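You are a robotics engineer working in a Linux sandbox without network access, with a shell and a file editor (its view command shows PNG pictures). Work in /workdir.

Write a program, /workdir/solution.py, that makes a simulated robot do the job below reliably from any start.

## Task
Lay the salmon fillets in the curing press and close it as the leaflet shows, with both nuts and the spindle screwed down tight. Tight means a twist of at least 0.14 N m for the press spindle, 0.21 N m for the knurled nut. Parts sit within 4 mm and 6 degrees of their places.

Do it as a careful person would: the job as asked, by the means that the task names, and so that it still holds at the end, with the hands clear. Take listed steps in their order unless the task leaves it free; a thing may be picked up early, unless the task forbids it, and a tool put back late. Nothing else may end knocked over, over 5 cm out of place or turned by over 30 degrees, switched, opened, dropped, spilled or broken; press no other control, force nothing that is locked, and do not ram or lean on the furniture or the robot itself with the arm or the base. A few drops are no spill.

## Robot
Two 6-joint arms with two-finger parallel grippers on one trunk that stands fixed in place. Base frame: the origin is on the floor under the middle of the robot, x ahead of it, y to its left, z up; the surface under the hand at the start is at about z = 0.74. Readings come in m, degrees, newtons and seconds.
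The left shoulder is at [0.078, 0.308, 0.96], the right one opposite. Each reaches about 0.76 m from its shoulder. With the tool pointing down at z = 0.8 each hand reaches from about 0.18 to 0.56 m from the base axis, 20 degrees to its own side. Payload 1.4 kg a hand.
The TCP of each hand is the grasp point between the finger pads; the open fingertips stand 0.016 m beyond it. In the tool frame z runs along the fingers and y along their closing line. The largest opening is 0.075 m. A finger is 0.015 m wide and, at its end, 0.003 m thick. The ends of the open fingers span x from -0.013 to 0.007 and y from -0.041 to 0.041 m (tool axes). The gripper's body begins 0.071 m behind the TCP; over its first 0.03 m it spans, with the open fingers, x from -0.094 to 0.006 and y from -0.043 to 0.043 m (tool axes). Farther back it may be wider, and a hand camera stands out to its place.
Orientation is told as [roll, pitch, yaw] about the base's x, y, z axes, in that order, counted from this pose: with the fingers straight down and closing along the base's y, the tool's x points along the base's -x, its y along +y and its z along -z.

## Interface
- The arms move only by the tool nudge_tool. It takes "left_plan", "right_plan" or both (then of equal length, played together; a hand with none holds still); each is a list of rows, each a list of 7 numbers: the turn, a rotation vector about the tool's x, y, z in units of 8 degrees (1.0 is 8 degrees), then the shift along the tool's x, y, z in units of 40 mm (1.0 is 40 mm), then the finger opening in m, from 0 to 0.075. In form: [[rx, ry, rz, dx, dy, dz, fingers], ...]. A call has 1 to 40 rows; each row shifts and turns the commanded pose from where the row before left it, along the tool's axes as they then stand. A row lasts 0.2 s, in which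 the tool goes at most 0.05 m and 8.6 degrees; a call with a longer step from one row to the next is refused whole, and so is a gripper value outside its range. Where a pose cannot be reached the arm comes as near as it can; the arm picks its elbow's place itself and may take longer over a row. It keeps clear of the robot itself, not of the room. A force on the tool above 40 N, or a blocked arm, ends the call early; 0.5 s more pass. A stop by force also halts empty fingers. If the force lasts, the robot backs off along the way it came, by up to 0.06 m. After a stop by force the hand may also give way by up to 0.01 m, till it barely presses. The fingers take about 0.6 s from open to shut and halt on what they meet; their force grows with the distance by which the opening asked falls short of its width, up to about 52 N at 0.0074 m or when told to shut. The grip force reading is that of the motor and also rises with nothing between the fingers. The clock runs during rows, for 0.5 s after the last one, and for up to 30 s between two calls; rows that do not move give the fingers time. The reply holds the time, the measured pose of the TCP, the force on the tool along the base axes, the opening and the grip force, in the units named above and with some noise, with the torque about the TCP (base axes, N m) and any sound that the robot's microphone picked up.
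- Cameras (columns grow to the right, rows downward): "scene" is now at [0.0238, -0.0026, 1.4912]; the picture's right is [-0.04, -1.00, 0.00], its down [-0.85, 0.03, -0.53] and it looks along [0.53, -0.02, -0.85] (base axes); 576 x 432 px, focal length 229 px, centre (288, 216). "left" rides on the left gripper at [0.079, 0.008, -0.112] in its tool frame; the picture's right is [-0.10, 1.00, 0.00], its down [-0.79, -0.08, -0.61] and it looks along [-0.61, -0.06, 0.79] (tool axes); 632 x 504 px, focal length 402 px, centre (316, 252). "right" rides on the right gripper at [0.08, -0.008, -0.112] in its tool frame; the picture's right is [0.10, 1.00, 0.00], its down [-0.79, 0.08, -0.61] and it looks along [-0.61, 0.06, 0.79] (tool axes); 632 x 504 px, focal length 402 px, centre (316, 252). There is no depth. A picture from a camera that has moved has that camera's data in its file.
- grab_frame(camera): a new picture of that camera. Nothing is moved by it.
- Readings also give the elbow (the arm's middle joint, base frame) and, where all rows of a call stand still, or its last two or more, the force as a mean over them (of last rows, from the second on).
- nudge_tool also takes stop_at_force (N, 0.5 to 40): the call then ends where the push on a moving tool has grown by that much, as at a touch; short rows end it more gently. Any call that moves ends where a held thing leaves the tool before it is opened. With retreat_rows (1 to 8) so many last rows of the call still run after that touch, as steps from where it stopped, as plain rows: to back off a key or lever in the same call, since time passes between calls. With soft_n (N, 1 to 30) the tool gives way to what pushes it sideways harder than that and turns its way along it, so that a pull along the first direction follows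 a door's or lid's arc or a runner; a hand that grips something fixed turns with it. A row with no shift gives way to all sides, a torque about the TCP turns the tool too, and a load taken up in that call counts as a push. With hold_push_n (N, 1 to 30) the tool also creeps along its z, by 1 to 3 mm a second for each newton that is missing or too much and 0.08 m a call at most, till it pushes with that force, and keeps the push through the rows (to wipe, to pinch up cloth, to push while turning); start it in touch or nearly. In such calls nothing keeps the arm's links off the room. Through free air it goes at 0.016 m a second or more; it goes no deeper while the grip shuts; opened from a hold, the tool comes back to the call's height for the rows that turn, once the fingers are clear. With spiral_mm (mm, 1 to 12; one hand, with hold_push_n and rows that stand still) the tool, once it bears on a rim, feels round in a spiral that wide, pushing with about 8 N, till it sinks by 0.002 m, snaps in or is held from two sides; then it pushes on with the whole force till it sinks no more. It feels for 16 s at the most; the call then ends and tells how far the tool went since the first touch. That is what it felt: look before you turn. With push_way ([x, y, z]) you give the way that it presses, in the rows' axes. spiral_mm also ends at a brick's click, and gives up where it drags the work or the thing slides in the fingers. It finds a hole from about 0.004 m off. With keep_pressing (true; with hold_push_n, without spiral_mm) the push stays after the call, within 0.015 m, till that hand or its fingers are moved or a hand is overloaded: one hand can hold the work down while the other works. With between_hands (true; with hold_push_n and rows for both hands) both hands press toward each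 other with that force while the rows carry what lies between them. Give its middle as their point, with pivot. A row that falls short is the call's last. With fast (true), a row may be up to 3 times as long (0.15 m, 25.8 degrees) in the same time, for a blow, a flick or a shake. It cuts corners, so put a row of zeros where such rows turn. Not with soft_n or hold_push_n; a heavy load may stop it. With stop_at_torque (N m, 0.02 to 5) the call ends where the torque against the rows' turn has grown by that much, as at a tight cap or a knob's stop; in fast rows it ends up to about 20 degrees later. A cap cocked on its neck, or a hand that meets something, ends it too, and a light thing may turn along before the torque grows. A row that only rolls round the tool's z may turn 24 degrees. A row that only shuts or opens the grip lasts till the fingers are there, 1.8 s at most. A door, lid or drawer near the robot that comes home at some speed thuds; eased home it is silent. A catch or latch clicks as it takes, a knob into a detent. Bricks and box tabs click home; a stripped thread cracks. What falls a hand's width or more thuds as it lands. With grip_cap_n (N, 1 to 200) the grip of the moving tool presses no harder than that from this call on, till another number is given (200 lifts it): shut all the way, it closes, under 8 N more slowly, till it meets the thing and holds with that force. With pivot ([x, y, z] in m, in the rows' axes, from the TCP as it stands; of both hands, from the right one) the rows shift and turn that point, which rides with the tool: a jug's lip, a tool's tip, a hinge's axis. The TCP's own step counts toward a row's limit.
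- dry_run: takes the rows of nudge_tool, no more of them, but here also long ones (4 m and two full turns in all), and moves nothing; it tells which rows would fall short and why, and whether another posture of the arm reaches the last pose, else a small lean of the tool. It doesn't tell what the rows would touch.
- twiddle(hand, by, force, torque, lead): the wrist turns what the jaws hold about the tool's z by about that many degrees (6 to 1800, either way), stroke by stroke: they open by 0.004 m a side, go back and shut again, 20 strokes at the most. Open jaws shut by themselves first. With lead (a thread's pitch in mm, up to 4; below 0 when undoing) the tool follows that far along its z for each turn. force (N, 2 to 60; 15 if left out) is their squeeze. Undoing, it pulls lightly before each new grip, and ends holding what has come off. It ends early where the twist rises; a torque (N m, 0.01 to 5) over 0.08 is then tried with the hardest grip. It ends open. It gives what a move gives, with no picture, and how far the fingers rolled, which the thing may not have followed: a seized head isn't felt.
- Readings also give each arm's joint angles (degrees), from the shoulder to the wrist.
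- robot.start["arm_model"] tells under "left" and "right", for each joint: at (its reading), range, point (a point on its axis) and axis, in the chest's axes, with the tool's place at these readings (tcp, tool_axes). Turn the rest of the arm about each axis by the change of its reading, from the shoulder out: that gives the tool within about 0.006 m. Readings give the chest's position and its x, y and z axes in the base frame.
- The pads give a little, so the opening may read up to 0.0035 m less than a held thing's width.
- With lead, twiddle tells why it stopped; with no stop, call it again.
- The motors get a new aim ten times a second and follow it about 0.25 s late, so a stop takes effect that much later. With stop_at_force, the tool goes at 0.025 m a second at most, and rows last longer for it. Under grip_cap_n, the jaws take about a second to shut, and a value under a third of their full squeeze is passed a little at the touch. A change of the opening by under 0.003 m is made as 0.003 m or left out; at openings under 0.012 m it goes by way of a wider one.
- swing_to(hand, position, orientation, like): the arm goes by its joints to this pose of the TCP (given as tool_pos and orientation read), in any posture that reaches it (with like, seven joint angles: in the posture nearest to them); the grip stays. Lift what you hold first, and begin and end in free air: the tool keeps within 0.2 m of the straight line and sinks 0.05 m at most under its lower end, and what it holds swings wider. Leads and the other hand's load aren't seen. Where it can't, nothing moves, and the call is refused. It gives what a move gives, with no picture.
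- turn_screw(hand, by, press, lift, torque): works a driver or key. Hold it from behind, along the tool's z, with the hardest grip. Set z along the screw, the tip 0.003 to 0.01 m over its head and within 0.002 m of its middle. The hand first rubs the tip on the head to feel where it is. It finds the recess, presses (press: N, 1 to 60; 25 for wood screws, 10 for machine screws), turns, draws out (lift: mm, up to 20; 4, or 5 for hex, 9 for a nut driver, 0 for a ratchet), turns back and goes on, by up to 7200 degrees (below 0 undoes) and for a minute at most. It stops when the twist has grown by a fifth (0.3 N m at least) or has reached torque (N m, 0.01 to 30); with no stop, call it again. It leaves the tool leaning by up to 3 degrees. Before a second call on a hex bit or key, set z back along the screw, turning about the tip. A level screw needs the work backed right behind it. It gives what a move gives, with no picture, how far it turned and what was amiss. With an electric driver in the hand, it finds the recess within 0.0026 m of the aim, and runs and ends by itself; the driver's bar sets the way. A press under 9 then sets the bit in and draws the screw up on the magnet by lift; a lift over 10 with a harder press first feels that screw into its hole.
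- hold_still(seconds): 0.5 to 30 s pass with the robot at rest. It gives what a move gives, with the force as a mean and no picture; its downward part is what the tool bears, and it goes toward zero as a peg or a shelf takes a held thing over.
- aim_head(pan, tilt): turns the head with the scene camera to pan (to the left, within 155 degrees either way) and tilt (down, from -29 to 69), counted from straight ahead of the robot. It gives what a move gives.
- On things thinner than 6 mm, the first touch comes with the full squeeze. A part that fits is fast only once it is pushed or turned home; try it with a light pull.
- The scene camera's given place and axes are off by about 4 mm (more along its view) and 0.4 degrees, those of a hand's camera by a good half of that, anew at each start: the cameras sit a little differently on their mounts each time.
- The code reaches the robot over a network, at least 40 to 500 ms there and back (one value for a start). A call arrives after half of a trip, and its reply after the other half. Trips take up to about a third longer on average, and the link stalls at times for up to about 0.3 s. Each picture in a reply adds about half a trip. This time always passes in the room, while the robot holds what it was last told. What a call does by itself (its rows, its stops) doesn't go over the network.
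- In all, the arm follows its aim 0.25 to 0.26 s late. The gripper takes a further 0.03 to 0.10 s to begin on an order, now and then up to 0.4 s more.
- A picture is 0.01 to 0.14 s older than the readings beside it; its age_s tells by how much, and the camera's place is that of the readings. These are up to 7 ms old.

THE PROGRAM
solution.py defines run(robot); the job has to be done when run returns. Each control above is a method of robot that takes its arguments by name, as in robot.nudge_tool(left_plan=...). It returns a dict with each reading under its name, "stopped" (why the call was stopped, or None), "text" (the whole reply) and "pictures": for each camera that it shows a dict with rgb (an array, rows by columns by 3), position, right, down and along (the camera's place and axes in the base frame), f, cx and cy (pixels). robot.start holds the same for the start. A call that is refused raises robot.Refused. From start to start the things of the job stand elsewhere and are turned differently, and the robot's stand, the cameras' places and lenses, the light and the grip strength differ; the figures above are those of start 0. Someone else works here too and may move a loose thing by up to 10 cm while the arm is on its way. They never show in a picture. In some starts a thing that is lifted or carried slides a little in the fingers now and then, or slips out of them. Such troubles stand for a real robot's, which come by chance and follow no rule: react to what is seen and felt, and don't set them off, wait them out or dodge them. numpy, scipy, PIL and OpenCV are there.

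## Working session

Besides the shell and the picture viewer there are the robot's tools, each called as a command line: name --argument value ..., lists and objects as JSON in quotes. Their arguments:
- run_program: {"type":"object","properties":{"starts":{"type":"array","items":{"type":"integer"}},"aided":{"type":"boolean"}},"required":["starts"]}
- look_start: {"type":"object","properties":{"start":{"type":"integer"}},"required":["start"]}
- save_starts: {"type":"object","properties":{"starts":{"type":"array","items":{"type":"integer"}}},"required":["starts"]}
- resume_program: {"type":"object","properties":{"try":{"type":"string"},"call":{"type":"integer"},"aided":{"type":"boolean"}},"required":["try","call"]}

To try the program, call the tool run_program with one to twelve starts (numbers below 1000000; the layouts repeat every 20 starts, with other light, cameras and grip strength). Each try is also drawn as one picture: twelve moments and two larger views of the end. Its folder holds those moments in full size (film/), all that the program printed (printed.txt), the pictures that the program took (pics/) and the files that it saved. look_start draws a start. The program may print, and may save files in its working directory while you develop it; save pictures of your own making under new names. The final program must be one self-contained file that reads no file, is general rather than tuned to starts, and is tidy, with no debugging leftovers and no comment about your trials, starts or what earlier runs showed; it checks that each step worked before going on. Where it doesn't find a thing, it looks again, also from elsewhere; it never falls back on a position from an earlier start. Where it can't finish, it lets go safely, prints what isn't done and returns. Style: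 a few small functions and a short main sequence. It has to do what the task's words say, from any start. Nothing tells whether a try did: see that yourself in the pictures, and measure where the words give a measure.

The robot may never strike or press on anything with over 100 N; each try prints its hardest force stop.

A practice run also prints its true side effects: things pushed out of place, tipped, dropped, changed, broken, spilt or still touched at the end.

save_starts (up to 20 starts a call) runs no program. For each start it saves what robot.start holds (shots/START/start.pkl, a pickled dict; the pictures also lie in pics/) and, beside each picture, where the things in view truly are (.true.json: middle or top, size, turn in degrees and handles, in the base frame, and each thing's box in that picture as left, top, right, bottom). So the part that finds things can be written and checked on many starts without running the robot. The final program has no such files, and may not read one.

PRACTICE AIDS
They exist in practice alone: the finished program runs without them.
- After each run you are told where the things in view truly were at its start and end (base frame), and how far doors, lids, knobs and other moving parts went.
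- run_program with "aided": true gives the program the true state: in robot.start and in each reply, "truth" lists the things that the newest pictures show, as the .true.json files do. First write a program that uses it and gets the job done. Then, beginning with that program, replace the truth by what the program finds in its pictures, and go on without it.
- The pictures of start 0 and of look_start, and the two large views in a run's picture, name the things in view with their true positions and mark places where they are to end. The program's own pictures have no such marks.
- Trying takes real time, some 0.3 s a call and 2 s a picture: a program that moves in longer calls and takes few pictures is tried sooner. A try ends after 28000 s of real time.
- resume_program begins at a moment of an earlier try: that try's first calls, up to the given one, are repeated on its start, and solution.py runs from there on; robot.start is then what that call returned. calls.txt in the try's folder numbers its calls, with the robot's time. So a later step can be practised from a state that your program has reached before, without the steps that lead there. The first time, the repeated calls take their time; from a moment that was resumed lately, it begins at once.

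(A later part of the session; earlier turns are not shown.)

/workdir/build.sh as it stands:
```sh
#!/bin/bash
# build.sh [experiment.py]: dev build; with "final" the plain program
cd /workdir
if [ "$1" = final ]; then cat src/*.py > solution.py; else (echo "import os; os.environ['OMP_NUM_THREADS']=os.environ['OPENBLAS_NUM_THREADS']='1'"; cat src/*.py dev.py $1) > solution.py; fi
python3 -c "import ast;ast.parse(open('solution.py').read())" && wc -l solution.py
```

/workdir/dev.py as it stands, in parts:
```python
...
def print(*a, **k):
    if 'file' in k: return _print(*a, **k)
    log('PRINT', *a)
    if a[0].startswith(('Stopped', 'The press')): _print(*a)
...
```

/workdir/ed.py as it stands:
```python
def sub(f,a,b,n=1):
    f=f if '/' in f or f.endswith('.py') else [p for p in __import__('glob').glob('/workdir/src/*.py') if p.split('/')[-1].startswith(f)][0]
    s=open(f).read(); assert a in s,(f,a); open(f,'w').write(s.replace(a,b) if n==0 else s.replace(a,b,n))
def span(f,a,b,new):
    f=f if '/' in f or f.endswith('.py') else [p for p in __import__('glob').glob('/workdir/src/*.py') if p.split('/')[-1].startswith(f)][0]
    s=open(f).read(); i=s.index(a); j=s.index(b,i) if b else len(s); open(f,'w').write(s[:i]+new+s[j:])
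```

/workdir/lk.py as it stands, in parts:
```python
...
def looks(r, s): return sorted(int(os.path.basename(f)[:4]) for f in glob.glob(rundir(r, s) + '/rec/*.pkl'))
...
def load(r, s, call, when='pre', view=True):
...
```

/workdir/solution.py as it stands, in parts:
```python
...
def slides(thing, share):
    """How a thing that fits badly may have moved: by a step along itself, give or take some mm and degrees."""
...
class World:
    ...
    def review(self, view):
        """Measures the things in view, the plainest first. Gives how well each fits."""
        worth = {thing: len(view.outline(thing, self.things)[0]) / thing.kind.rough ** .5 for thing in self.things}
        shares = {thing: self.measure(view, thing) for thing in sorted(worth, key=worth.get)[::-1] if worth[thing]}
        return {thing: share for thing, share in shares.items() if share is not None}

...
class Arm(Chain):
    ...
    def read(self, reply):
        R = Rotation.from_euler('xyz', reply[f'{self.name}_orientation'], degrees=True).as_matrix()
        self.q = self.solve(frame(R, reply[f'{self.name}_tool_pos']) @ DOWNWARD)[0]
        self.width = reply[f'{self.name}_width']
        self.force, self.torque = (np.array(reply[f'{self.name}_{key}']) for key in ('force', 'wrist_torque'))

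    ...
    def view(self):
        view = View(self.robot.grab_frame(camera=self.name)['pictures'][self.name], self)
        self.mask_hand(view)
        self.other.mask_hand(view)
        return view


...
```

run_program --starts '[300,301,302,303,304,305,306,307,308,309]'

```text
start 300: the program crashed; ended at 118 s after 54 calls; force stops 0; side effects: cure dish is still touched; picture: runs/047_start300/film.png
truly, at the start (base frame, m): press base middle [0.483, 0.052, 0.822], turned -92.0 degrees; curing dish middle [0.41, 0.313, 0.758], turned -88.0 degrees; drain rack middle [0.551, 0.307, 0.769], turned -94.0 degrees; salmon fillet middle [0.419, -0.144, 0.761], turned -96.0 degrees; lemon slice middle [0.6, -0.437, 0.745], turned -83.0 degrees; cucumber slice middle [0.79, -0.255, 0.745], turned 90.0 degrees; salmon fillet middle [0.426, -0.273, 0.761], turned -150.0 degrees; lemon slice middle [0.347, -0.438, 0.745], turned 117.0 degrees; cucumber slice middle [0.475, -0.418, 0.745], turned 26.0 degrees; juniper sachet middle [0.367, 0.023, 0.749], turned -174.0 degrees; press plate middle [0.589, -0.182, 0.753], turned -172.0 degrees; thrust cap middle [0.546, -0.3, 0.748], turned -104.0 degrees; press beam middle [0.637, 0.065, 0.75], turned -92.0 degrees; collar middle [0.554, 0.467, 0.744], turned 6.0 degrees; collar middle [0.649, 0.298, 0.744], turned -110.0 degrees; press spindle middle [0.728, -0.151, 0.756], turned -171.0 degrees
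truly, at the end (base frame, m): press base middle [0.483, 0.052, 0.822], turned -92.0 degrees; curing dish middle [0.481, 0.051, 0.806], turned -91.0 degrees; drain rack middle [0.551, 0.307, 0.769], turned -94.0 degrees; salmon fillet middle [0.419, -0.144, 0.761], turned -96.0 degrees; lemon slice middle [0.6, -0.437, 0.745], turned -83.0 degrees; cucumber slice middle [0.79, -0.255, 0.745], turned 90.0 degrees; cucumber slice middle [0.475, -0.418, 0.745], turned 26.0 degrees; juniper sachet middle [0.367, 0.023, 0.749], turned -174.0 degrees; press plate middle [0.589, -0.182, 0.753], turned -172.0 degrees; press beam middle [0.637, 0.065, 0.75], turned -92.0 degrees; collar middle [0.554, 0.467, 0.744], turned 6.0 degrees; press spindle middle [0.728, -0.151, 0.756], turned -171.0 degrees; knurled nut middle [0.362, 0.144, 0.748], turned 136.0 degrees; knurled nut middle [0.356, -0.058, 0.748], turned 17.0 degrees; fish board middle [0.414, -0.239, 0.744], turned -93.0 degrees; leaflet middle [0.792, 0.258, 0.873], turned -90.0 degrees
Traceback (most recent call last):
  File "solution.py", line 2247, in run
    assemble(cell, groups[0])
    ~~~~~~~~^^^^^^^^^^^^^^^^^
  File "solution.py", line 2225, in assemble
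    touched = next((task for task in group if not (task is touched and task.thing) and install(cell, task)), None)
  File "solution.py", line 2225, in <genexpr>
    touched = next((task for task in group if not (task is touched and task.thing) and install(cell, task)), None)
                                                                                       ~~~~~~~^^^^^^^^^^^^
  File "solution.py", line 2216, in install
    advance(cell, thing, task)
    ~~~~~~~^^^^^^^^^^^^^^^^^^^
  File "solution.py", line 2140, in advance
    put(cell, grip.arm, task)
    ~~~^^^^^^^^^^^^^^^^^^^^^^
  File "solution.py", line 1853, in put
    align(cell, arm, lambda: seat(task.hover), .0025)
    ~~~~~^^^^^^^^^^^^^^^^^^^^^^^^^^^^^^^^^^^^^^^^^^^^
  File "solution.py", line 1763, in align
    check_hold(cell, arm, True)
    ~~~~~~~~~~^^^^^^^^^^^^^^^^^
  File "solution.py", line 1754, in check_hold
    shares = [cell.look(eye).get(thing) for eye in (arm, arm.other)[:1 + witness]]
              ~~~~~~~~~^^^^^
  File "solution.py", line 1650, in look
    shares = self.world.review(view)
  File "solution.py", line 897, in review
    shares = {thing: self.measure(view, thing) for thing in sorted(worth, key=worth.get)[::-1] if worth[thing]}
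                     ~~~~~~~~~~~~^^^^^^^^^^^^^
  File "solution.py", line 878, in measure
    for along, *slide in slides(thing, share) * (share < .45 or thing not in view.steady):
                         ~~~~~~~~~~~~~~~~~~~~~^~~~~~~~~~~~~~~~~~~~~~~~~~~~~~~~~~~~~~~~~~~
TypeError: can't multiply sequence by non-int of type 'numpy.bool'

start 301: the program crashed; ended at 114 s after 54 calls; force stops 0; side effects: cure dish is still touched; picture: runs/047_start301/film.png
truly, at the start (base frame, m): press base middle [0.457, 0.04, 0.822], turned -90.0 degrees; curing dish middle [0.37, 0.315, 0.758], turned -103.0 degrees; drain rack middle [0.517, 0.315, 0.769], turned -90.0 degrees; salmon fillet middle [0.435, -0.344, 0.758], turned -130.0 degrees; lemon slice middle [0.287, -0.184, 0.751], turned -94.0 degrees; cucumber slice middle [0.322, -0.309, 0.753], turned 80.0 degrees; salmon fillet middle [0.354, -0.237, 0.761], turned -89.0 degrees; lemon slice middle [0.321, -0.438, 0.745], turned -143.0 degrees; cucumber slice middle [0.478, -0.222, 0.745], turned -152.0 degrees; juniper sachet middle [0.322, 0.068, 0.749], turned -6.0 degrees; press plate middle [0.594, -0.22, 0.753], turned -84.0 degrees; thrust cap middle [0.477, -0.444, 0.748], turned 100.0 degrees; press beam middle [0.689, -0.001, 0.75], turned -6.0 degrees; press spindle middle [0.75, -0.199, 0.756], turned -115.0 degrees; knurled nut middle [0.33, 0.153, 0.748], turned -101.0 degrees; knurled nut middle [0.312, -0.047, 0.748], turned 158.0 degrees
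truly, at the end (base frame, m): press base middle [0.457, 0.04, 0.822], turned -90.0 degrees; curing dish middle [0.456, 0.04, 0.81], turned 90.0 degrees; salmon fillet middle [0.435, -0.344, 0.758], turned -130.0 degrees; lemon slice middle [0.287, -0.184, 0.751], turned -94.0 degrees; cucumber slice middle [0.322, -0.309, 0.753], turned 80.0 degrees; salmon fillet middle [0.354, -0.237, 0.761], turned -89.0 degrees; lemon slice middle [0.321, -0.438, 0.745], turned -143.0 degrees; cucumber slice middle [0.478, -0.222, 0.745], turned -152.0 degrees; juniper sachet middle [0.322, 0.068, 0.749], turned -6.0 degrees; press plate middle [0.594, -0.22, 0.753], turned -84.0 degrees; thrust cap middle [0.477, -0.444, 0.748], turned 100.0 degrees; press beam middle [0.689, -0.001, 0.75], turned -6.0 degrees; collar middle [0.562, 0.469, 0.744], turned -54.0 degrees; press spindle middle [0.75, -0.199, 0.756], turned -115.0 degrees; knurled nut middle [0.33, 0.153, 0.748], turned -101.0 degrees; knurled nut middle [0.312, -0.047, 0.748], turned 158.0 degrees
Traceback (most recent call last):
  File "solution.py", line 2247, in run
    assemble(cell, groups[0])
    ~~~~~~~~^^^^^^^^^^^^^^^^^
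  File "solution.py", line 2225, in assemble
    touched = next((task for task in group if not (task is touched and task.thing) and install(cell, task)), None)
  File "solution.py", line 2225, in <genexpr>
    touched = next((task for task in group if not (task is touched and task.thing) and install(cell, task)), None)
                                                                                       ~~~~~~~^^^^^^^^^^^^
  File "solution.py", line 2216, in install
    advance(cell, thing, task)
    ~~~~~~~^^^^^^^^^^^^^^^^^^^
  File "solution.py", line 2140, in advance
    put(cell, grip.arm, task)
    ~~~^^^^^^^^^^^^^^^^^^^^^^
  File "solution.py", line 1853, in put
    align(cell, arm, lambda: seat(task.hover), .0025)
    ~~~~~^^^^^^^^^^^^^^^^^^^^^^^^^^^^^^^^^^^^^^^^^^^^
  File "solution.py", line 1763, in align
    check_hold(cell, arm, True)
    ~~~~~~~~~~^^^^^^^^^^^^^^^^^
  File "solution.py", line 1754, in check_hold
    shares = [cell.look(eye).get(thing) for eye in (arm, arm.other)[:1 + witness]]
              ~~~~~~~~~^^^^^
  File "solution.py", line 1650, in look
    shares = self.world.review(view)
  File "solution.py", line 897, in review
    shares = {thing: self.measure(view, thing) for thing in sorted(worth, key=worth.get)[::-1] if worth[thing]}
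                     ~~~~~~~~~~~~^^^^^^^^^^^^^
  File "solution.py", line 878, in measure
    for along, *slide in slides(thing, share) * (share < .45 or thing not in view.steady):
                         ~~~~~~~~~~~~~~~~~~~~~^~~~~~~~~~~~~~~~~~~~~~~~~~~~~~~~~~~~~~~~~~~
TypeError: can't multiply sequence by non-int of type 'numpy.bool'

start 302: the program crashed; ended at 31 s after 13 calls; force stops 0; side effects: none; picture: runs/047_start302/film.png
truly, at the start (base frame, m): press base middle [0.477, -0.056, 0.822], turned -95.0 degrees; curing dish middle [0.377, 0.242, 0.758], turned -88.0 degrees; drain rack middle [0.517, 0.215, 0.769], turned -90.0 degrees; salmon fillet middle [0.309, -0.3, 0.761], turned 130.0 degrees; lemon slice middle [0.495, -0.501, 0.745], turned 32.0 degrees; cucumber slice middle [0.384, -0.406, 0.753], turned -96.0 degrees; salmon fillet middle [0.364, -0.558, 0.753], turned -87.0 degrees; lemon slice middle [0.404, -0.302, 0.753], turned 106.0 degrees; cucumber slice middle [0.498, -0.428, 0.745], turned 123.0 degrees; juniper sachet middle [0.329, -0.039, 0.749], turned -161.0 degrees; press plate middle [0.548, -0.282, 0.753], turned -6.0 degrees; thrust cap middle [0.58, -0.529, 0.748], turned -49.0 degrees; press beam middle [0.605, -0.067, 0.75], turned -90.0 degrees; collar middle [0.481, 0.379, 0.744], turned -40.0 degrees; collar middle [0.605, 0.184, 0.744], turned 44.0 degrees; press spindle middle [0.592, -0.401, 0.777], turned 175.0 degrees
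truly, at the end (base frame, m): press base middle [0.477, -0.056, 0.822], turned -95.0 degrees; curing dish middle [0.377, 0.242, 0.758], turned -88.0 degrees; drain rack middle [0.517, 0.215, 0.769], turned -90.0 degrees; salmon fillet middle [0.309, -0.3, 0.761], turned 130.0 degrees; lemon slice middle [0.495, -0.501, 0.745], turned 32.0 degrees; cucumber slice middle [0.384, -0.406, 0.753], turned -96.0 degrees; salmon fillet middle [0.364, -0.558, 0.753], turned -87.0 degrees; lemon slice middle [0.404, -0.302, 0.753], turned 106.0 degrees; cucumber slice middle [0.498, -0.428, 0.745], turned 123.0 degrees; juniper sachet middle [0.329, -0.039, 0.749], turned -161.0 degrees; press plate middle [0.548, -0.282, 0.753], turned -6.0 degrees; thrust cap middle [0.58, -0.529, 0.748], turned -49.0 degrees; press beam middle [0.605, -0.067, 0.75], turned -90.0 degrees; collar middle [0.481, 0.379, 0.744], turned -40.0 degrees; collar middle [0.605, 0.184, 0.744], turned 44.0 degrees; press spindle middle [0.592, -0.401, 0.777], turned 175.0 degrees
Traceback (most recent call last):
  File "solution.py", line 2245, in run
    cell.survey()
    ~~~~~~~~~~~^^
  File "solution.py", line 1679, in survey
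    self.scan(arm, *target)
    ~~~~~~~~~^^^^^^^^^^^^^^
  File "solution.py", line 1628, in scan
    self.look(arm)
    ~~~~~~~~~^^^^^
  File "solution.py", line 1650, in look
    shares = self.world.review(view)
  File "solution.py", line 897, in review
    shares = {thing: self.measure(view, thing) for thing in sorted(worth, key=worth.get)[::-1] if worth[thing]}
                     ~~~~~~~~~~~~^^^^^^^^^^^^^
  File "solution.py", line 878, in measure
    for along, *slide in slides(thing, share) * (share < .45 or thing not in view.steady):
                         ~~~~~~~~~~~~~~~~~~~~~^~~~~~~~~~~~~~~~~~~~~~~~~~~~~~~~~~~~~~~~~~~
TypeError: can't multiply sequence by non-int of type 'numpy.bool'

start 303: the program crashed; ended at 108 s after 48 calls; force stops 0; side effects: cure dish is still touched; picture: runs/047_start303/film.png
truly, at the start (base frame, m): press base middle [0.517, 0.053, 0.822], turned -79.0 degrees; curing dish middle [0.435, 0.352, 0.758], turned -92.0 degrees; drain rack middle [0.568, 0.343, 0.769], turned -90.0 degrees; salmon fillet middle [0.743, -0.125, 0.753], turned 132.0 degrees; lemon slice middle [0.458, -0.331, 0.753], turned 6.0 degrees; cucumber slice middle [0.469, -0.446, 0.745], turned -91.0 degrees; salmon fillet middle [0.403, -0.2, 0.761], turned 73.0 degrees; lemon slice middle [0.384, -0.429, 0.745], turned 82.0 degrees; cucumber slice middle [0.553, -0.355, 0.745], turned -49.0 degrees; juniper sachet middle [0.353, 0.006, 0.749], turned -57.0 degrees; press plate middle [0.579, -0.201, 0.753], turned -87.0 degrees; thrust cap middle [0.766, -0.368, 0.748], turned 156.0 degrees; press beam middle [0.652, 0.04, 0.75], turned -90.0 degrees; collar middle [0.664, 0.408, 0.744], turned -109.0 degrees; collar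 middle [0.666, 0.223, 0.744], turned -115.0 degrees; press spindle middle [0.615, -0.434, 0.756], turned 0.0 degrees
truly, at the end (base frame, m): press base middle [0.517, 0.053, 0.822], turned -79.0 degrees; curing dish middle [0.514, 0.052, 0.811], turned 101.0 degrees; salmon fillet middle [0.743, -0.125, 0.753], turned 132.0 degrees; lemon slice middle [0.458, -0.331, 0.753], turned 6.0 degrees; cucumber slice middle [0.469, -0.446, 0.745], turned -91.0 degrees; salmon fillet middle [0.403, -0.2, 0.761], turned 73.0 degrees; lemon slice middle [0.384, -0.429, 0.745], turned 82.0 degrees; cucumber slice middle [0.553, -0.355, 0.745], turned -49.0 degrees; juniper sachet middle [0.353, 0.006, 0.749], turned -57.0 degrees; press plate middle [0.579, -0.201, 0.753], turned -87.0 degrees; thrust cap middle [0.766, -0.368, 0.748], turned 156.0 degrees; press beam middle [0.652, 0.04, 0.75], turned -90.0 degrees; press spindle middle [0.615, -0.434, 0.756], turned 0.0 degrees; knurled nut middle [0.346, 0.072, 0.748], turned -55.0 degrees; knurled nut middle [0.368, -0.062, 0.748], turned 78.0 degrees; fish board middle [0.434, -0.261, 0.744], turned -93.0 degrees
Traceback (most recent call last):
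  File "solution.py", line 2247, in run
    assemble(cell, groups[0])
    ~~~~~~~~^^^^^^^^^^^^^^^^^
  File "solution.py", line 2225, in assemble
    touched = next((task for task in group if not (task is touched and task.thing) and install(cell, task)), None)
  File "solution.py", line 2225, in <genexpr>
    touched = next((task for task in group if not (task is touched and task.thing) and install(cell, task)), None)
                                                                                       ~~~~~~~^^^^^^^^^^^^
  File "solution.py", line 2216, in install
    advance(cell, thing, task)
    ~~~~~~~^^^^^^^^^^^^^^^^^^^
  File "solution.py", line 2140, in advance
    put(cell, grip.arm, task)
    ~~~^^^^^^^^^^^^^^^^^^^^^^
  File "solution.py", line 1848, in put
    check_hold(cell, arm)
    ~~~~~~~~~~^^^^^^^^^^^
  File "solution.py", line 1754, in check_hold
    shares = [cell.look(eye).get(thing) for eye in (arm, arm.other)[:1 + witness]]
              ~~~~~~~~~^^^^^
  File "solution.py", line 1650, in look
    shares = self.world.review(view)
  File "solution.py", line 897, in review
    shares = {thing: self.measure(view, thing) for thing in sorted(worth, key=worth.get)[::-1] if worth[thing]}
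                     ~~~~~~~~~~~~^^^^^^^^^^^^^
  File "solution.py", line 878, in measure
    for along, *slide in slides(thing, share) * (share < .45 or thing not in view.steady):
                         ~~~~~~~~~~~~~~~~~~~~~^~~~~~~~~~~~~~~~~~~~~~~~~~~~~~~~~~~~~~~~~~~
TypeError: can't multiply sequence by non-int of type 'numpy.bool'

start 304: the program crashed; ended at 124 s after 55 calls; force stops 0; side effects: cure dish is still touched; picture: runs/047_start304/film.png
truly, at the start (base frame, m): press base middle [0.488, 0.037, 0.822], turned -91.0 degrees; curing dish middle [0.37, 0.308, 0.758], turned -92.0 degrees; drain rack middle [0.5, 0.312, 0.769], turned -90.0 degrees; salmon fillet middle [0.354, -0.168, 0.761], turned -83.0 degrees; lemon slice middle [0.424, -0.321, 0.753], turned 94.0 degrees; cucumber slice middle [0.31, -0.453, 0.745], turned 149.0 degrees; salmon fillet middle [0.367, -0.242, 0.761], turned -77.0 degrees; lemon slice middle [0.31, -0.372, 0.749], turned -46.0 degrees; cucumber slice middle [0.518, -0.433, 0.745], turned 21.0 degrees; juniper sachet middle [0.315, 0.044, 0.749], turned 113.0 degrees; press plate middle [0.522, -0.215, 0.753], turned -90.0 degrees; thrust cap middle [0.709, -0.184, 0.748], turned 73.0 degrees; press beam middle [0.602, 0.04, 0.75], turned -90.0 degrees; collar middle [0.596, 0.408, 0.744], turned 97.0 degrees; collar middle [0.611, 0.234, 0.744], turned -105.0 degrees; press spindle middle [0.719, -0.285, 0.756], turned 68.0 degrees
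truly, at the end (base frame, m): press base middle [0.488, 0.037, 0.822], turned -91.0 degrees; curing dish middle [0.477, 0.033, 0.813], turned 88.0 degrees; salmon fillet middle [0.354, -0.168, 0.761], turned -83.0 degrees; lemon slice middle [0.424, -0.321, 0.753], turned 94.0 degrees; cucumber slice middle [0.31, -0.453, 0.745], turned 149.0 degrees; salmon fillet middle [0.367, -0.242, 0.761], turned -77.0 degrees; lemon slice middle [0.31, -0.372, 0.749], turned -46.0 degrees; cucumber slice middle [0.518, -0.433, 0.745], turned 21.0 degrees; juniper sachet middle [0.315, 0.044, 0.749], turned 113.0 degrees; press plate middle [0.522, -0.215, 0.753], turned -90.0 degrees; thrust cap middle [0.709, -0.184, 0.748], turned 73.0 degrees; press beam middle [0.602, 0.04, 0.75], turned -90.0 degrees; press spindle middle [0.719, -0.285, 0.756], turned 68.0 degrees; knurled nut middle [0.369, 0.142, 0.748], turned 2.0 degrees; knurled nut middle [0.298, -0.072, 0.748], turned 31.0 degrees; fish board middle [0.37, -0.261, 0.744], turned -80.0 degrees
Traceback (most recent call last):
  File "solution.py", line 2247, in run
    assemble(cell, groups[0])
    ~~~~~~~~^^^^^^^^^^^^^^^^^
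  File "solution.py", line 2225, in assemble
    touched = next((task for task in group if not (task is touched and task.thing) and install(cell, task)), None)
  File "solution.py", line 2225, in <genexpr>
    touched = next((task for task in group if not (task is touched and task.thing) and install(cell, task)), None)
                                                                                       ~~~~~~~^^^^^^^^^^^^
  File "solution.py", line 2216, in install
    advance(cell, thing, task)
    ~~~~~~~^^^^^^^^^^^^^^^^^^^
  File "solution.py", line 2140, in advance
    put(cell, grip.arm, task)
    ~~~^^^^^^^^^^^^^^^^^^^^^^
  File "solution.py", line 1848, in put
    check_hold(cell, arm)
    ~~~~~~~~~~^^^^^^^^^^^
  File "solution.py", line 1754, in check_hold
    shares = [cell.look(eye).get(thing) for eye in (arm, arm.other)[:1 + witness]]
              ~~~~~~~~~^^^^^
  File "solution.py", line 1650, in look
    shares = self.world.review(view)
  File "solution.py", line 897, in review
    shares = {thing: self.measure(view, thing) for thing in sorted(worth, key=worth.get)[::-1] if worth[thing]}
                     ~~~~~~~~~~~~^^^^^^^^^^^^^
  File "solution.py", line 878, in measure
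    for along, *slide in slides(thing, share) * (share < .45 or thing not in view.steady):
                         ~~~~~~~~~~~~~~~~~~~~~^~~~~~~~~~~~~~~~~~~~~~~~~~~~~~~~~~~~~~~~~~~
TypeError: can't multiply sequence by non-int of type 'numpy.bool'

start 305: the program crashed; ended at 255 s after 115 calls; force stops 0; side effects: none; picture: runs/047_start305/film.png
truly, at the start (base frame, m): press base middle [0.48, 0.121, 0.822], turned -89.0 degrees; curing dish middle [0.366, 0.416, 0.758], turned 85.0 degrees; drain rack middle [0.51, 0.381, 0.769], turned -88.0 degrees; salmon fillet middle [0.372, -0.082, 0.761], turned -94.0 degrees; lemon slice middle [0.302, -0.228, 0.752], turned 150.0 degrees; cucumber slice middle [0.709, -0.24, 0.745], turned -141.0 degrees; salmon fillet middle [0.37, -0.157, 0.761], turned -88.0 degrees; lemon slice middle [0.461, -0.385, 0.745], turned -139.0 degrees; cucumber slice middle [0.436, -0.294, 0.751], turned -88.0 degrees; juniper sachet middle [0.325, 0.1, 0.749], turned -3.0 degrees; press plate middle [0.536, -0.199, 0.753], turned 2.0 degrees; thrust cap middle [0.709, -0.062, 0.748], turned -105.0 degrees; press beam middle [0.611, 0.111, 0.75], turned -90.0 degrees; collar middle [0.601, 0.476, 0.744], turned -92.0 degrees; collar middle [0.604, 0.305, 0.744], turned -107.0 degrees; press spindle middle [0.592, -0.377, 0.756], turned -31.0 degrees
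truly, at the end (base frame, m): press base middle [0.48, 0.121, 0.822], turned -89.0 degrees; curing dish middle [0.479, 0.121, 0.782], turned -89.0 degrees; drain rack middle [0.479, 0.121, 0.797], turned 91.0 degrees; salmon fillet middle [0.372, -0.082, 0.761], turned -94.0 degrees; lemon slice middle [0.302, -0.228, 0.752], turned 150.0 degrees; cucumber slice middle [0.709, -0.24, 0.745], turned -141.0 degrees; salmon fillet middle [0.37, -0.157, 0.761], turned -88.0 degrees; lemon slice middle [0.461, -0.385, 0.745], turned -139.0 degrees; cucumber slice middle [0.436, -0.294, 0.751], turned -88.0 degrees; juniper sachet middle [0.325, 0.1, 0.749], turned -3.0 degrees; press plate middle [0.536, -0.199, 0.753], turned 2.0 degrees; thrust cap middle [0.709, -0.062, 0.748], turned -105.0 degrees; press beam middle [0.611, 0.111, 0.75], turned -90.0 degrees; collar middle [0.601, 0.476, 0.744], turned -92.0 degrees; collar middle [0.604, 0.305, 0.744], turned -107.0 degrees; press spindle middle [0.592, -0.377, 0.756], turned -31.0 degrees
Traceback (most recent call last):
  File "solution.py", line 2247, in run
    assemble(cell, groups[0])
    ~~~~~~~~^^^^^^^^^^^^^^^^^
  File "solution.py", line 2225, in assemble
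    touched = next((task for task in group if not (task is touched and task.thing) and install(cell, task)), None)
  File "solution.py", line 2225, in <genexpr>
    touched = next((task for task in group if not (task is touched and task.thing) and install(cell, task)), None)
                                                                                       ~~~~~~~^^^^^^^^^^^^
  File "solution.py", line 2216, in install
    advance(cell, thing, task)
    ~~~~~~~^^^^^^^^^^^^^^^^^^^
  File "solution.py", line 2138, in advance
    take(cell, thing, grip)
    ~~~~^^^^^^^^^^^^^^^^^^^
  File "solution.py", line 1737, in take
    approach(cell, arm, thing, grip.tool, grip.opening, (grip.depth + .005, 0) if narrow else (0,))
    ~~~~~~~~^^^^^^^^^^^^^^^^^^^^^^^^^^^^^^^^^^^^^^^^^^^^^^^^^^^^^^^^^^^^^^^^^^^^^^^^^^^^^^^^^^^^^^^
  File "solution.py", line 1727, in approach
    confirm(cell, arm, thing)
    ~~~~~~~^^^^^^^^^^^^^^^^^^
  File "solution.py", line 1695, in confirm
    share = cell.look(arm, thing).get(thing, 1)
            ~~~~~~~~~^^^^^^^^^^^^
  File "solution.py", line 1650, in look
    shares = self.world.review(view)
  File "solution.py", line 897, in review
    shares = {thing: self.measure(view, thing) for thing in sorted(worth, key=worth.get)[::-1] if worth[thing]}
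                     ~~~~~~~~~~~~^^^^^^^^^^^^^
  File "solution.py", line 878, in measure
    for along, *slide in slides(thing, share) * (share < .45 or thing not in view.steady):
                         ~~~~~~~~~~~~~~~~~~~~~^~~~~~~~~~~~~~~~~~~~~~~~~~~~~~~~~~~~~~~~~~~
TypeError: can't multiply sequence by non-int of type 'numpy.bool'

start 306: the program crashed; ended at 110 s after 49 calls; force stops 0; side effects: cure dish is still touched; picture: runs/047_start306/film.png
truly, at the start (base frame, m): press base middle [0.54, 0.051, 0.822], turned -90.0 degrees; curing dish middle [0.431, 0.32, 0.758], turned -93.0 degrees; drain rack middle [0.573, 0.317, 0.769], turned -92.0 degrees; salmon fillet middle [0.373, -0.125, 0.761], turned -177.0 degrees; lemon slice middle [0.349, -0.386, 0.75], turned 126.0 degrees; cucumber slice middle [0.465, -0.425, 0.745], turned -26.0 degrees; salmon fillet middle [0.405, -0.223, 0.761], turned -84.0 degrees; lemon slice middle [0.413, -0.356, 0.753], turned -174.0 degrees; cucumber slice middle [0.713, -0.386, 0.745], turned -28.0 degrees; juniper sachet middle [0.4, -0.003, 0.749], turned 148.0 degrees; press plate middle [0.58, -0.207, 0.753], turned -94.0 degrees; thrust cap middle [0.556, -0.436, 0.748], turned 8.0 degrees; press beam middle [0.652, 0.04, 0.75], turned -90.0 degrees; collar middle [0.662, 0.37, 0.744], turned -90.0 degrees; collar middle [0.447, 0.485, 0.744], turned 62.0 degrees; knurled nut middle [0.415, 0.124, 0.748], turned 24.0 degrees
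truly, at the end (base frame, m): press base middle [0.54, 0.051, 0.822], turned -90.0 degrees; curing dish middle [0.536, 0.05, 0.809], turned 89.0 degrees; drain rack middle [0.573, 0.317, 0.769], turned -92.0 degrees; salmon fillet middle [0.373, -0.125, 0.761], turned -177.0 degrees; lemon slice middle [0.349, -0.386, 0.75], turned 126.0 degrees; cucumber slice middle [0.465, -0.425, 0.745], turned -26.0 degrees; salmon fillet middle [0.405, -0.223, 0.761], turned -84.0 degrees; lemon slice middle [0.413, -0.356, 0.753], turned -174.0 degrees; cucumber slice middle [0.713, -0.386, 0.745], turned -28.0 degrees; juniper sachet middle [0.4, -0.003, 0.749], turned 148.0 degrees; press plate middle [0.58, -0.207, 0.753], turned -94.0 degrees; press beam middle [0.652, 0.04, 0.75], turned -90.0 degrees; collar middle [0.447, 0.485, 0.744], turned 62.0 degrees; press spindle middle [0.794, -0.201, 0.756], turned 133.0 degrees; knurled nut middle [0.415, 0.124, 0.748], turned 24.0 degrees; knurled nut middle [0.324, 0.003, 0.748], turned -173.0 degrees
Traceback (most recent call last):
  File "solution.py", line 2247, in run
    assemble(cell, groups[0])
    ~~~~~~~~^^^^^^^^^^^^^^^^^
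  File "solution.py", line 2225, in assemble
    touched = next((task for task in group if not (task is touched and task.thing) and install(cell, task)), None)
  File "solution.py", line 2225, in <genexpr>
    touched = next((task for task in group if not (task is touched and task.thing) and install(cell, task)), None)
                                                                                       ~~~~~~~^^^^^^^^^^^^
  File "solution.py", line 2216, in install
    advance(cell, thing, task)
    ~~~~~~~^^^^^^^^^^^^^^^^^^^
  File "solution.py", line 2140, in advance
    put(cell, grip.arm, task)
    ~~~^^^^^^^^^^^^^^^^^^^^^^
  File "solution.py", line 1853, in put
    align(cell, arm, lambda: seat(task.hover), .0025)
    ~~~~~^^^^^^^^^^^^^^^^^^^^^^^^^^^^^^^^^^^^^^^^^^^^
  File "solution.py", line 1763, in align
    check_hold(cell, arm, True)
    ~~~~~~~~~~^^^^^^^^^^^^^^^^^
  File "solution.py", line 1754, in check_hold
    shares = [cell.look(eye).get(thing) for eye in (arm, arm.other)[:1 + witness]]
              ~~~~~~~~~^^^^^
  File "solution.py", line 1650, in look
    shares = self.world.review(view)
  File "solution.py", line 897, in review
    shares = {thing: self.measure(view, thing) for thing in sorted(worth, key=worth.get)[::-1] if worth[thing]}
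                     ~~~~~~~~~~~~^^^^^^^^^^^^^
  File "solution.py", line 878, in measure
    for along, *slide in slides(thing, share) * (share < .45 or thing not in view.steady):
                         ~~~~~~~~~~~~~~~~~~~~~^~~~~~~~~~~~~~~~~~~~~~~~~~~~~~~~~~~~~~~~~~~
TypeError: can't multiply sequence by non-int of type 'numpy.bool'

start 307: the program crashed; ended at 114 s after 54 calls; force stops 0; side effects: cure dish is still touched; picture: runs/047_start307/film.png
truly, at the start (base frame, m): press base middle [0.462, 0.049, 0.822], turned -92.0 degrees; curing dish middle [0.358, 0.343, 0.758], turned 79.0 degrees; drain rack middle [0.512, 0.314, 0.769], turned -91.0 degrees; salmon fillet middle [0.359, -0.162, 0.761], turned -91.0 degrees; lemon slice middle [0.312, -0.434, 0.745], turned -110.0 degrees; cucumber slice middle [0.356, -0.365, 0.753], turned 101.0 degrees; salmon fillet middle [0.375, -0.295, 0.761], turned -94.0 degrees; lemon slice middle [0.473, -0.377, 0.745], turned 99.0 degrees; cucumber slice middle [0.427, -0.45, 0.745], turned 114.0 degrees; juniper sachet middle [0.338, 0.056, 0.749], turned 18.0 degrees; press plate middle [0.517, -0.221, 0.753], turned -93.0 degrees; thrust cap middle [0.653, -0.135, 0.748], turned 98.0 degrees; press beam middle [0.691, -0.015, 0.75], turned -158.0 degrees; collar middle [0.507, 0.48, 0.744], turned -174.0 degrees; collar middle [0.582, 0.451, 0.744], turned -48.0 degrees; press spindle middle [0.668, -0.251, 0.756], turned -129.0 degrees
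truly, at the end (base frame, m): press base middle [0.462, 0.049, 0.822], turned -92.0 degrees; curing dish middle [0.462, 0.05, 0.792], turned -92.0 degrees; drain rack middle [0.512, 0.314, 0.769], turned -91.0 degrees; salmon fillet middle [0.359, -0.162, 0.761], turned -91.0 degrees; lemon slice middle [0.312, -0.434, 0.745], turned -110.0 degrees; cucumber slice middle [0.356, -0.365, 0.753], turned 101.0 degrees; salmon fillet middle [0.375, -0.295, 0.761], turned -94.0 degrees; lemon slice middle [0.473, -0.377, 0.745], turned 99.0 degrees; cucumber slice middle [0.427, -0.45, 0.745], turned 114.0 degrees; juniper sachet middle [0.338, 0.056, 0.749], turned 18.0 degrees; press plate middle [0.517, -0.221, 0.753], turned -93.0 degrees; thrust cap middle [0.653, -0.135, 0.748], turned 98.0 degrees; press beam middle [0.691, -0.015, 0.75], turned -158.0 degrees; collar middle [0.507, 0.48, 0.744], turned -174.0 degrees; collar middle [0.582, 0.451, 0.744], turned -48.0 degrees; press spindle middle [0.668, -0.251, 0.756], turned -129.0 degrees
Traceback (most recent call last):
  File "solution.py", line 2247, in run
    assemble(cell, groups[0])
    ~~~~~~~~^^^^^^^^^^^^^^^^^
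  File "solution.py", line 2225, in assemble
    touched = next((task for task in group if not (task is touched and task.thing) and install(cell, task)), None)
  File "solution.py", line 2225, in <genexpr>
    touched = next((task for task in group if not (task is touched and task.thing) and install(cell, task)), None)
                                                                                       ~~~~~~~^^^^^^^^^^^^
  File "solution.py", line 2216, in install
    advance(cell, thing, task)
    ~~~~~~~^^^^^^^^^^^^^^^^^^^
  File "solution.py", line 2140, in advance
    put(cell, grip.arm, task)
    ~~~^^^^^^^^^^^^^^^^^^^^^^
  File "solution.py", line 1860, in put
    (thread if thing.kind in FITTED else lower)(cell, arm, seat, task.entry)
    ~~~~~~~~~~~~~~~~~~~~~~~~~~~~~~~~~~~~~~~~~~~^^^^^^^^^^^^^^^^^^^^^^^^^^^^^
  File "solution.py", line 1819, in lower
    align(cell, arm, lambda: seat(entry + .006), .0013)
    ~~~~~^^^^^^^^^^^^^^^^^^^^^^^^^^^^^^^^^^^^^^^^^^^^^^
  File "solution.py", line 1763, in align
    check_hold(cell, arm, True)
    ~~~~~~~~~~^^^^^^^^^^^^^^^^^
  File "solution.py", line 1754, in check_hold
    shares = [cell.look(eye).get(thing) for eye in (arm, arm.other)[:1 + witness]]
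              ~~~~~~~~~^^^^^
  File "solution.py", line 1650, in look
    shares = self.world.review(view)
  File "solution.py", line 897, in review
    shares = {thing: self.measure(view, thing) for thing in sorted(worth, key=worth.get)[::-1] if worth[thing]}
                     ~~~~~~~~~~~~^^^^^^^^^^^^^
  File "solution.py", line 878, in measure
    for along, *slide in slides(thing, share) * (share < .45 or thing not in view.steady):
                         ~~~~~~~~~~~~~~~~~~~~~^~~~~~~~~~~~~~~~~~~~~~~~~~~~~~~~~~~~~~~~~~~
TypeError: can't multiply sequence by non-int of type 'numpy.bool'

start 308: the program crashed; ended at 240 s after 114 calls; force stops 0; side effects: none; picture: runs/047_start308/film.png
truly, at the start (base frame, m): press base middle [0.513, 0.095, 0.822], turned -87.0 degrees; curing dish middle [0.416, 0.36, 0.758], turned -93.0 degrees; drain rack middle [0.565, 0.36, 0.769], turned -94.0 degrees; salmon fillet middle [0.44, -0.097, 0.761], turned 101.0 degrees; lemon slice middle [0.549, -0.3, 0.745], turned 12.0 degrees; cucumber slice middle [0.387, -0.395, 0.745], turned 90.0 degrees; salmon fillet middle [0.365, -0.228, 0.761], turned -32.0 degrees; lemon slice middle [0.472, -0.345, 0.751], turned 124.0 degrees; cucumber slice middle [0.745, -0.196, 0.745], turned 124.0 degrees; juniper sachet middle [0.368, 0.117, 0.749], turned -168.0 degrees; press plate middle [0.568, -0.152, 0.753], turned -91.0 degrees; thrust cap middle [0.747, -0.278, 0.748], turned 124.0 degrees; press beam middle [0.653, 0.106, 0.75], turned -92.0 degrees; press spindle middle [0.675, -0.106, 0.756], turned 89.0 degrees; knurled nut middle [0.351, 0.213, 0.748], turned -81.0 degrees; knurled nut middle [0.391, -0.024, 0.748], turned -48.0 degrees
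truly, at the end (base frame, m): press base middle [0.513, 0.095, 0.822], turned -87.0 degrees; curing dish middle [0.513, 0.094, 0.782], turned 93.0 degrees; drain rack middle [0.512, 0.096, 0.797], turned 93.0 degrees; salmon fillet middle [0.44, -0.097, 0.761], turned 101.0 degrees; lemon slice middle [0.549, -0.3, 0.745], turned 12.0 degrees; cucumber slice middle [0.387, -0.395, 0.745], turned 90.0 degrees; salmon fillet middle [0.365, -0.228, 0.761], turned -32.0 degrees; lemon slice middle [0.472, -0.345, 0.751], turned 124.0 degrees; cucumber slice middle [0.745, -0.196, 0.745], turned 124.0 degrees; juniper sachet middle [0.368, 0.117, 0.749], turned -168.0 degrees; press plate middle [0.568, -0.152, 0.753], turned -91.0 degrees; thrust cap middle [0.747, -0.278, 0.748], turned 124.0 degrees; press beam middle [0.653, 0.106, 0.75], turned -92.0 degrees; collar middle [0.447, 0.508, 0.744], turned 60.0 degrees; collar middle [0.662, 0.36, 0.744], turned -90.0 degrees; press spindle middle [0.675, -0.106, 0.756], turned 89.0 degrees
Traceback (most recent call last):
  File "solution.py", line 2247, in run
    assemble(cell, groups[0])
    ~~~~~~~~^^^^^^^^^^^^^^^^^
  File "solution.py", line 2225, in assemble
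    touched = next((task for task in group if not (task is touched and task.thing) and install(cell, task)), None)
  File "solution.py", line 2225, in <genexpr>
    touched = next((task for task in group if not (task is touched and task.thing) and install(cell, task)), None)
                                                                                       ~~~~~~~^^^^^^^^^^^^
  File "solution.py", line 2216, in install
    advance(cell, thing, task)
    ~~~~~~~^^^^^^^^^^^^^^^^^^^
  File "solution.py", line 2138, in advance
    take(cell, thing, grip)
    ~~~~^^^^^^^^^^^^^^^^^^^
  File "solution.py", line 1737, in take
    approach(cell, arm, thing, grip.tool, grip.opening, (grip.depth + .005, 0) if narrow else (0,))
    ~~~~~~~~^^^^^^^^^^^^^^^^^^^^^^^^^^^^^^^^^^^^^^^^^^^^^^^^^^^^^^^^^^^^^^^^^^^^^^^^^^^^^^^^^^^^^^^
  File "solution.py", line 1719, in approach
    if confirm(cell, arm, thing) < .45:
       ~~~~~~~^^^^^^^^^^^^^^^^^^
  File "solution.py", line 1695, in confirm
    share = cell.look(arm, thing).get(thing, 1)
            ~~~~~~~~~^^^^^^^^^^^^
  File "solution.py", line 1650, in look
    shares = self.world.review(view)
  File "solution.py", line 897, in review
    shares = {thing: self.measure(view, thing) for thing in sorted(worth, key=worth.get)[::-1] if worth[thing]}
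                     ~~~~~~~~~~~~^^^^^^^^^^^^^
  File "solution.py", line 878, in measure
    for along, *slide in slides(thing, share) * (share < .45 or thing not in view.steady):
                         ~~~~~~~~~~~~~~~~~~~~~^~~~~~~~~~~~~~~~~~~~~~~~~~~~~~~~~~~~~~~~~~~
TypeError: can't multiply sequence by non-int of type 'numpy.bool'

start 309: the program crashed; ended at 133 s after 54 calls; force stops 0; side effects: cure dish is still touched; picture: runs/047_start309/film.png
truly, at the start (base frame, m): press base middle [0.459, 0.056, 0.822], turned -92.0 degrees; curing dish middle [0.364, 0.337, 0.758], turned 88.0 degrees; drain rack middle [0.507, 0.328, 0.769], turned -90.0 degrees; salmon fillet middle [0.389, -0.193, 0.761], turned -47.0 degrees; lemon slice middle [0.338, -0.279, 0.753], turned -90.0 degrees; cucumber slice middle [0.443, -0.341, 0.753], turned -167.0 degrees; salmon fillet middle [0.34, -0.412, 0.758], turned -60.0 degrees; lemon slice middle [0.573, -0.435, 0.745], turned 2.0 degrees; cucumber slice middle [0.499, -0.419, 0.745], turned -110.0 degrees; juniper sachet middle [0.319, 0.01, 0.749], turned -2.0 degrees; press plate middle [0.522, -0.215, 0.753], turned -90.0 degrees; thrust cap middle [0.65, -0.431, 0.748], turned 81.0 degrees; press beam middle [0.755, -0.086, 0.75], turned -98.0 degrees; collar middle [0.503, 0.467, 0.744], turned -145.0 degrees; collar middle [0.61, 0.282, 0.744], turned -90.0 degrees; press spindle middle [0.686, -0.28, 0.756], turned 49.0 degrees
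truly, at the end (base frame, m): press base middle [0.459, 0.056, 0.822], turned -92.0 degrees; curing dish middle [0.457, 0.055, 0.807], turned -93.0 degrees; salmon fillet middle [0.389, -0.193, 0.761], turned -47.0 degrees; lemon slice middle [0.338, -0.279, 0.753], turned -90.0 degrees; cucumber slice middle [0.443, -0.341, 0.753], turned -167.0 degrees; salmon fillet middle [0.34, -0.412, 0.758], turned -60.0 degrees; lemon slice middle [0.573, -0.435, 0.745], turned 2.0 degrees; cucumber slice middle [0.499, -0.419, 0.745], turned -110.0 degrees; juniper sachet middle [0.319, 0.01, 0.749], turned -2.0 degrees; press plate middle [0.522, -0.215, 0.753], turned -90.0 degrees; press beam middle [0.755, -0.086, 0.75], turned -98.0 degrees; collar middle [0.61, 0.282, 0.744], turned -90.0 degrees; press spindle middle [0.686, -0.28, 0.756], turned 49.0 degrees; knurled nut middle [0.324, 0.123, 0.748], turned 62.0 degrees; knurled nut middle [0.335, -0.062, 0.748], turned 11.0 degrees; fish board middle [0.385, -0.256, 0.744], turned -89.0 degrees
Traceback (most recent call last):
  File "solution.py", line 2247, in run
    assemble(cell, groups[0])
    ~~~~~~~~^^^^^^^^^^^^^^^^^
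  File "solution.py", line 2225, in assemble
    touched = next((task for task in group if not (task is touched and task.thing) and install(cell, task)), None)
  File "solution.py", line 2225, in <genexpr>
    touched = next((task for task in group if not (task is touched and task.thing) and install(cell, task)), None)
                                                                                       ~~~~~~~^^^^^^^^^^^^
  File "solution.py", line 2216, in install
    advance(cell, thing, task)
    ~~~~~~~^^^^^^^^^^^^^^^^^^^
  File "solution.py", line 2140, in advance
    put(cell, grip.arm, task)
    ~~~^^^^^^^^^^^^^^^^^^^^^^
  File "solution.py", line 1853, in put
    align(cell, arm, lambda: seat(task.hover), .0025)
    ~~~~~^^^^^^^^^^^^^^^^^^^^^^^^^^^^^^^^^^^^^^^^^^^^
  File "solution.py", line 1763, in align
    check_hold(cell, arm, True)
    ~~~~~~~~~~^^^^^^^^^^^^^^^^^
  File "solution.py", line 1754, in check_hold
    shares = [cell.look(eye).get(thing) for eye in (arm, arm.other)[:1 + witness]]
              ~~~~~~~~~^^^^^
  File "solution.py", line 1650, in look
    shares = self.world.review(view)
  File "solution.py", line 897, in review
    shares = {thing: self.measure(view, thing) for thing in sorted(worth, key=worth.get)[::-1] if worth[thing]}
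                     ~~~~~~~~~~~~^^^^^^^^^^^^^
  File "solution.py", line 878, in measure
    for along, *slide in slides(thing, share) * (share < .45 or thing not in view.steady):
                         ~~~~~~~~~~~~~~~~~~~~~^~~~~~~~~~~~~~~~~~~~~~~~~~~~~~~~~~~~~~~~~~~
TypeError: can't multiply sequence by non-int of type 'numpy.bool'
```

```bash
cd /workdir && python3 - <<'EOF'
from ed import *
sub('d_', "slides(thing, share) * (share < .45 or thing not in view.steady):", "slides(thing, share) if share < .45 or thing not in view.steady else ():")
EOF
./build.sh final; cat > scan.py <<'EOF'
import ast
src = open('solution.py').read(); t = ast.parse(src)
def boolish(n): return isinstance(n, (ast.BoolOp,)) or isinstance(n, ast.Compare) and not all(isinstance(o, (ast.Is, ast.IsNot, ast.In, ast.NotIn)) for o in n.ops) or isinstance(n, ast.Call) and getattr(n.func, 'id', '') in ('sideways',)
for n in ast.walk(t):
    if isinstance(n, ast.BinOp) and isinstance(n.op, (ast.Mult, ast.Sub)):
        for a, b in ((n.left, n.right), (n.right, n.left)):
            if boolish(a) and not isinstance(b, ast.Constant) or isinstance(n.op, ast.Mult) and isinstance(a, (ast.List, ast.Tuple, ast.ListComp)) and not isinstance(b, ast.Constant):
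                print(n.lineno, ast.get_source_segment(src, n)[:130]); break
EOF
python3 scan.py | sort -n; cat > w6.py <<'EOF'
from lk import *
for s in (232, 243):
    for c in looks(46, s)[15::23]:
        cell, arm, v, R = load(46, s, c); cell.world.review(v)
print('ok')
EOF
time python3 w6.py
```

```text
2256 solution.py
125 np.array([[1, 1], [-1, 1], [-1, -1], [1, -1]]) * [a - r, b - r]
203 (heading(rest[2]) - heading(T[2])) * sideways(rest)
424 rays * (points[:, 2:] > .048)
433 tangent[:, ::-1] * [1, -1]
479 o * n[:, None, ::-1] * [1, -1]
519 np.minimum(contrast / .03, 1) ** 2 * (abs(offset) < 1.2)
771 thing.kind.body * [1, 1, 1, 1, 1, 0, 0]
808 UP * thing.kind.body[5:].mean() * sideways(thing.pose)
953 [thing] * (thing not in self.things)
1071 (apply(goal, points) - apply(self.tool, points)) * [1, 1, .5]
1250 (x / 60) ** 2 * (len(spots) > 1)
1304 np.argmin(abs(ups[:, 1]) + ups[:, 2]) * sideways(rest)
1319 FETCH_SITES * (rough and kind is SPINDLE)
1404 bearing(T) // 30 * (kind.period > 0 or sideways(T))
1460 (T[:3, 3] - point) * [1, 1, 0]
1482 (-90, 90) * (thing.kind is not BEAM)
2057 -turned * (felt < limit)
2063 (1.8 * THREADS[thing.kind][2] - squeeze) / 8 * (still and felt < limit)
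2103 wrap(heading(off[:3, 0]), 180) * (self.kind.period == 180)
ok
real	0m16.213s
user	0m25.936s
sys	0m0.173s
```

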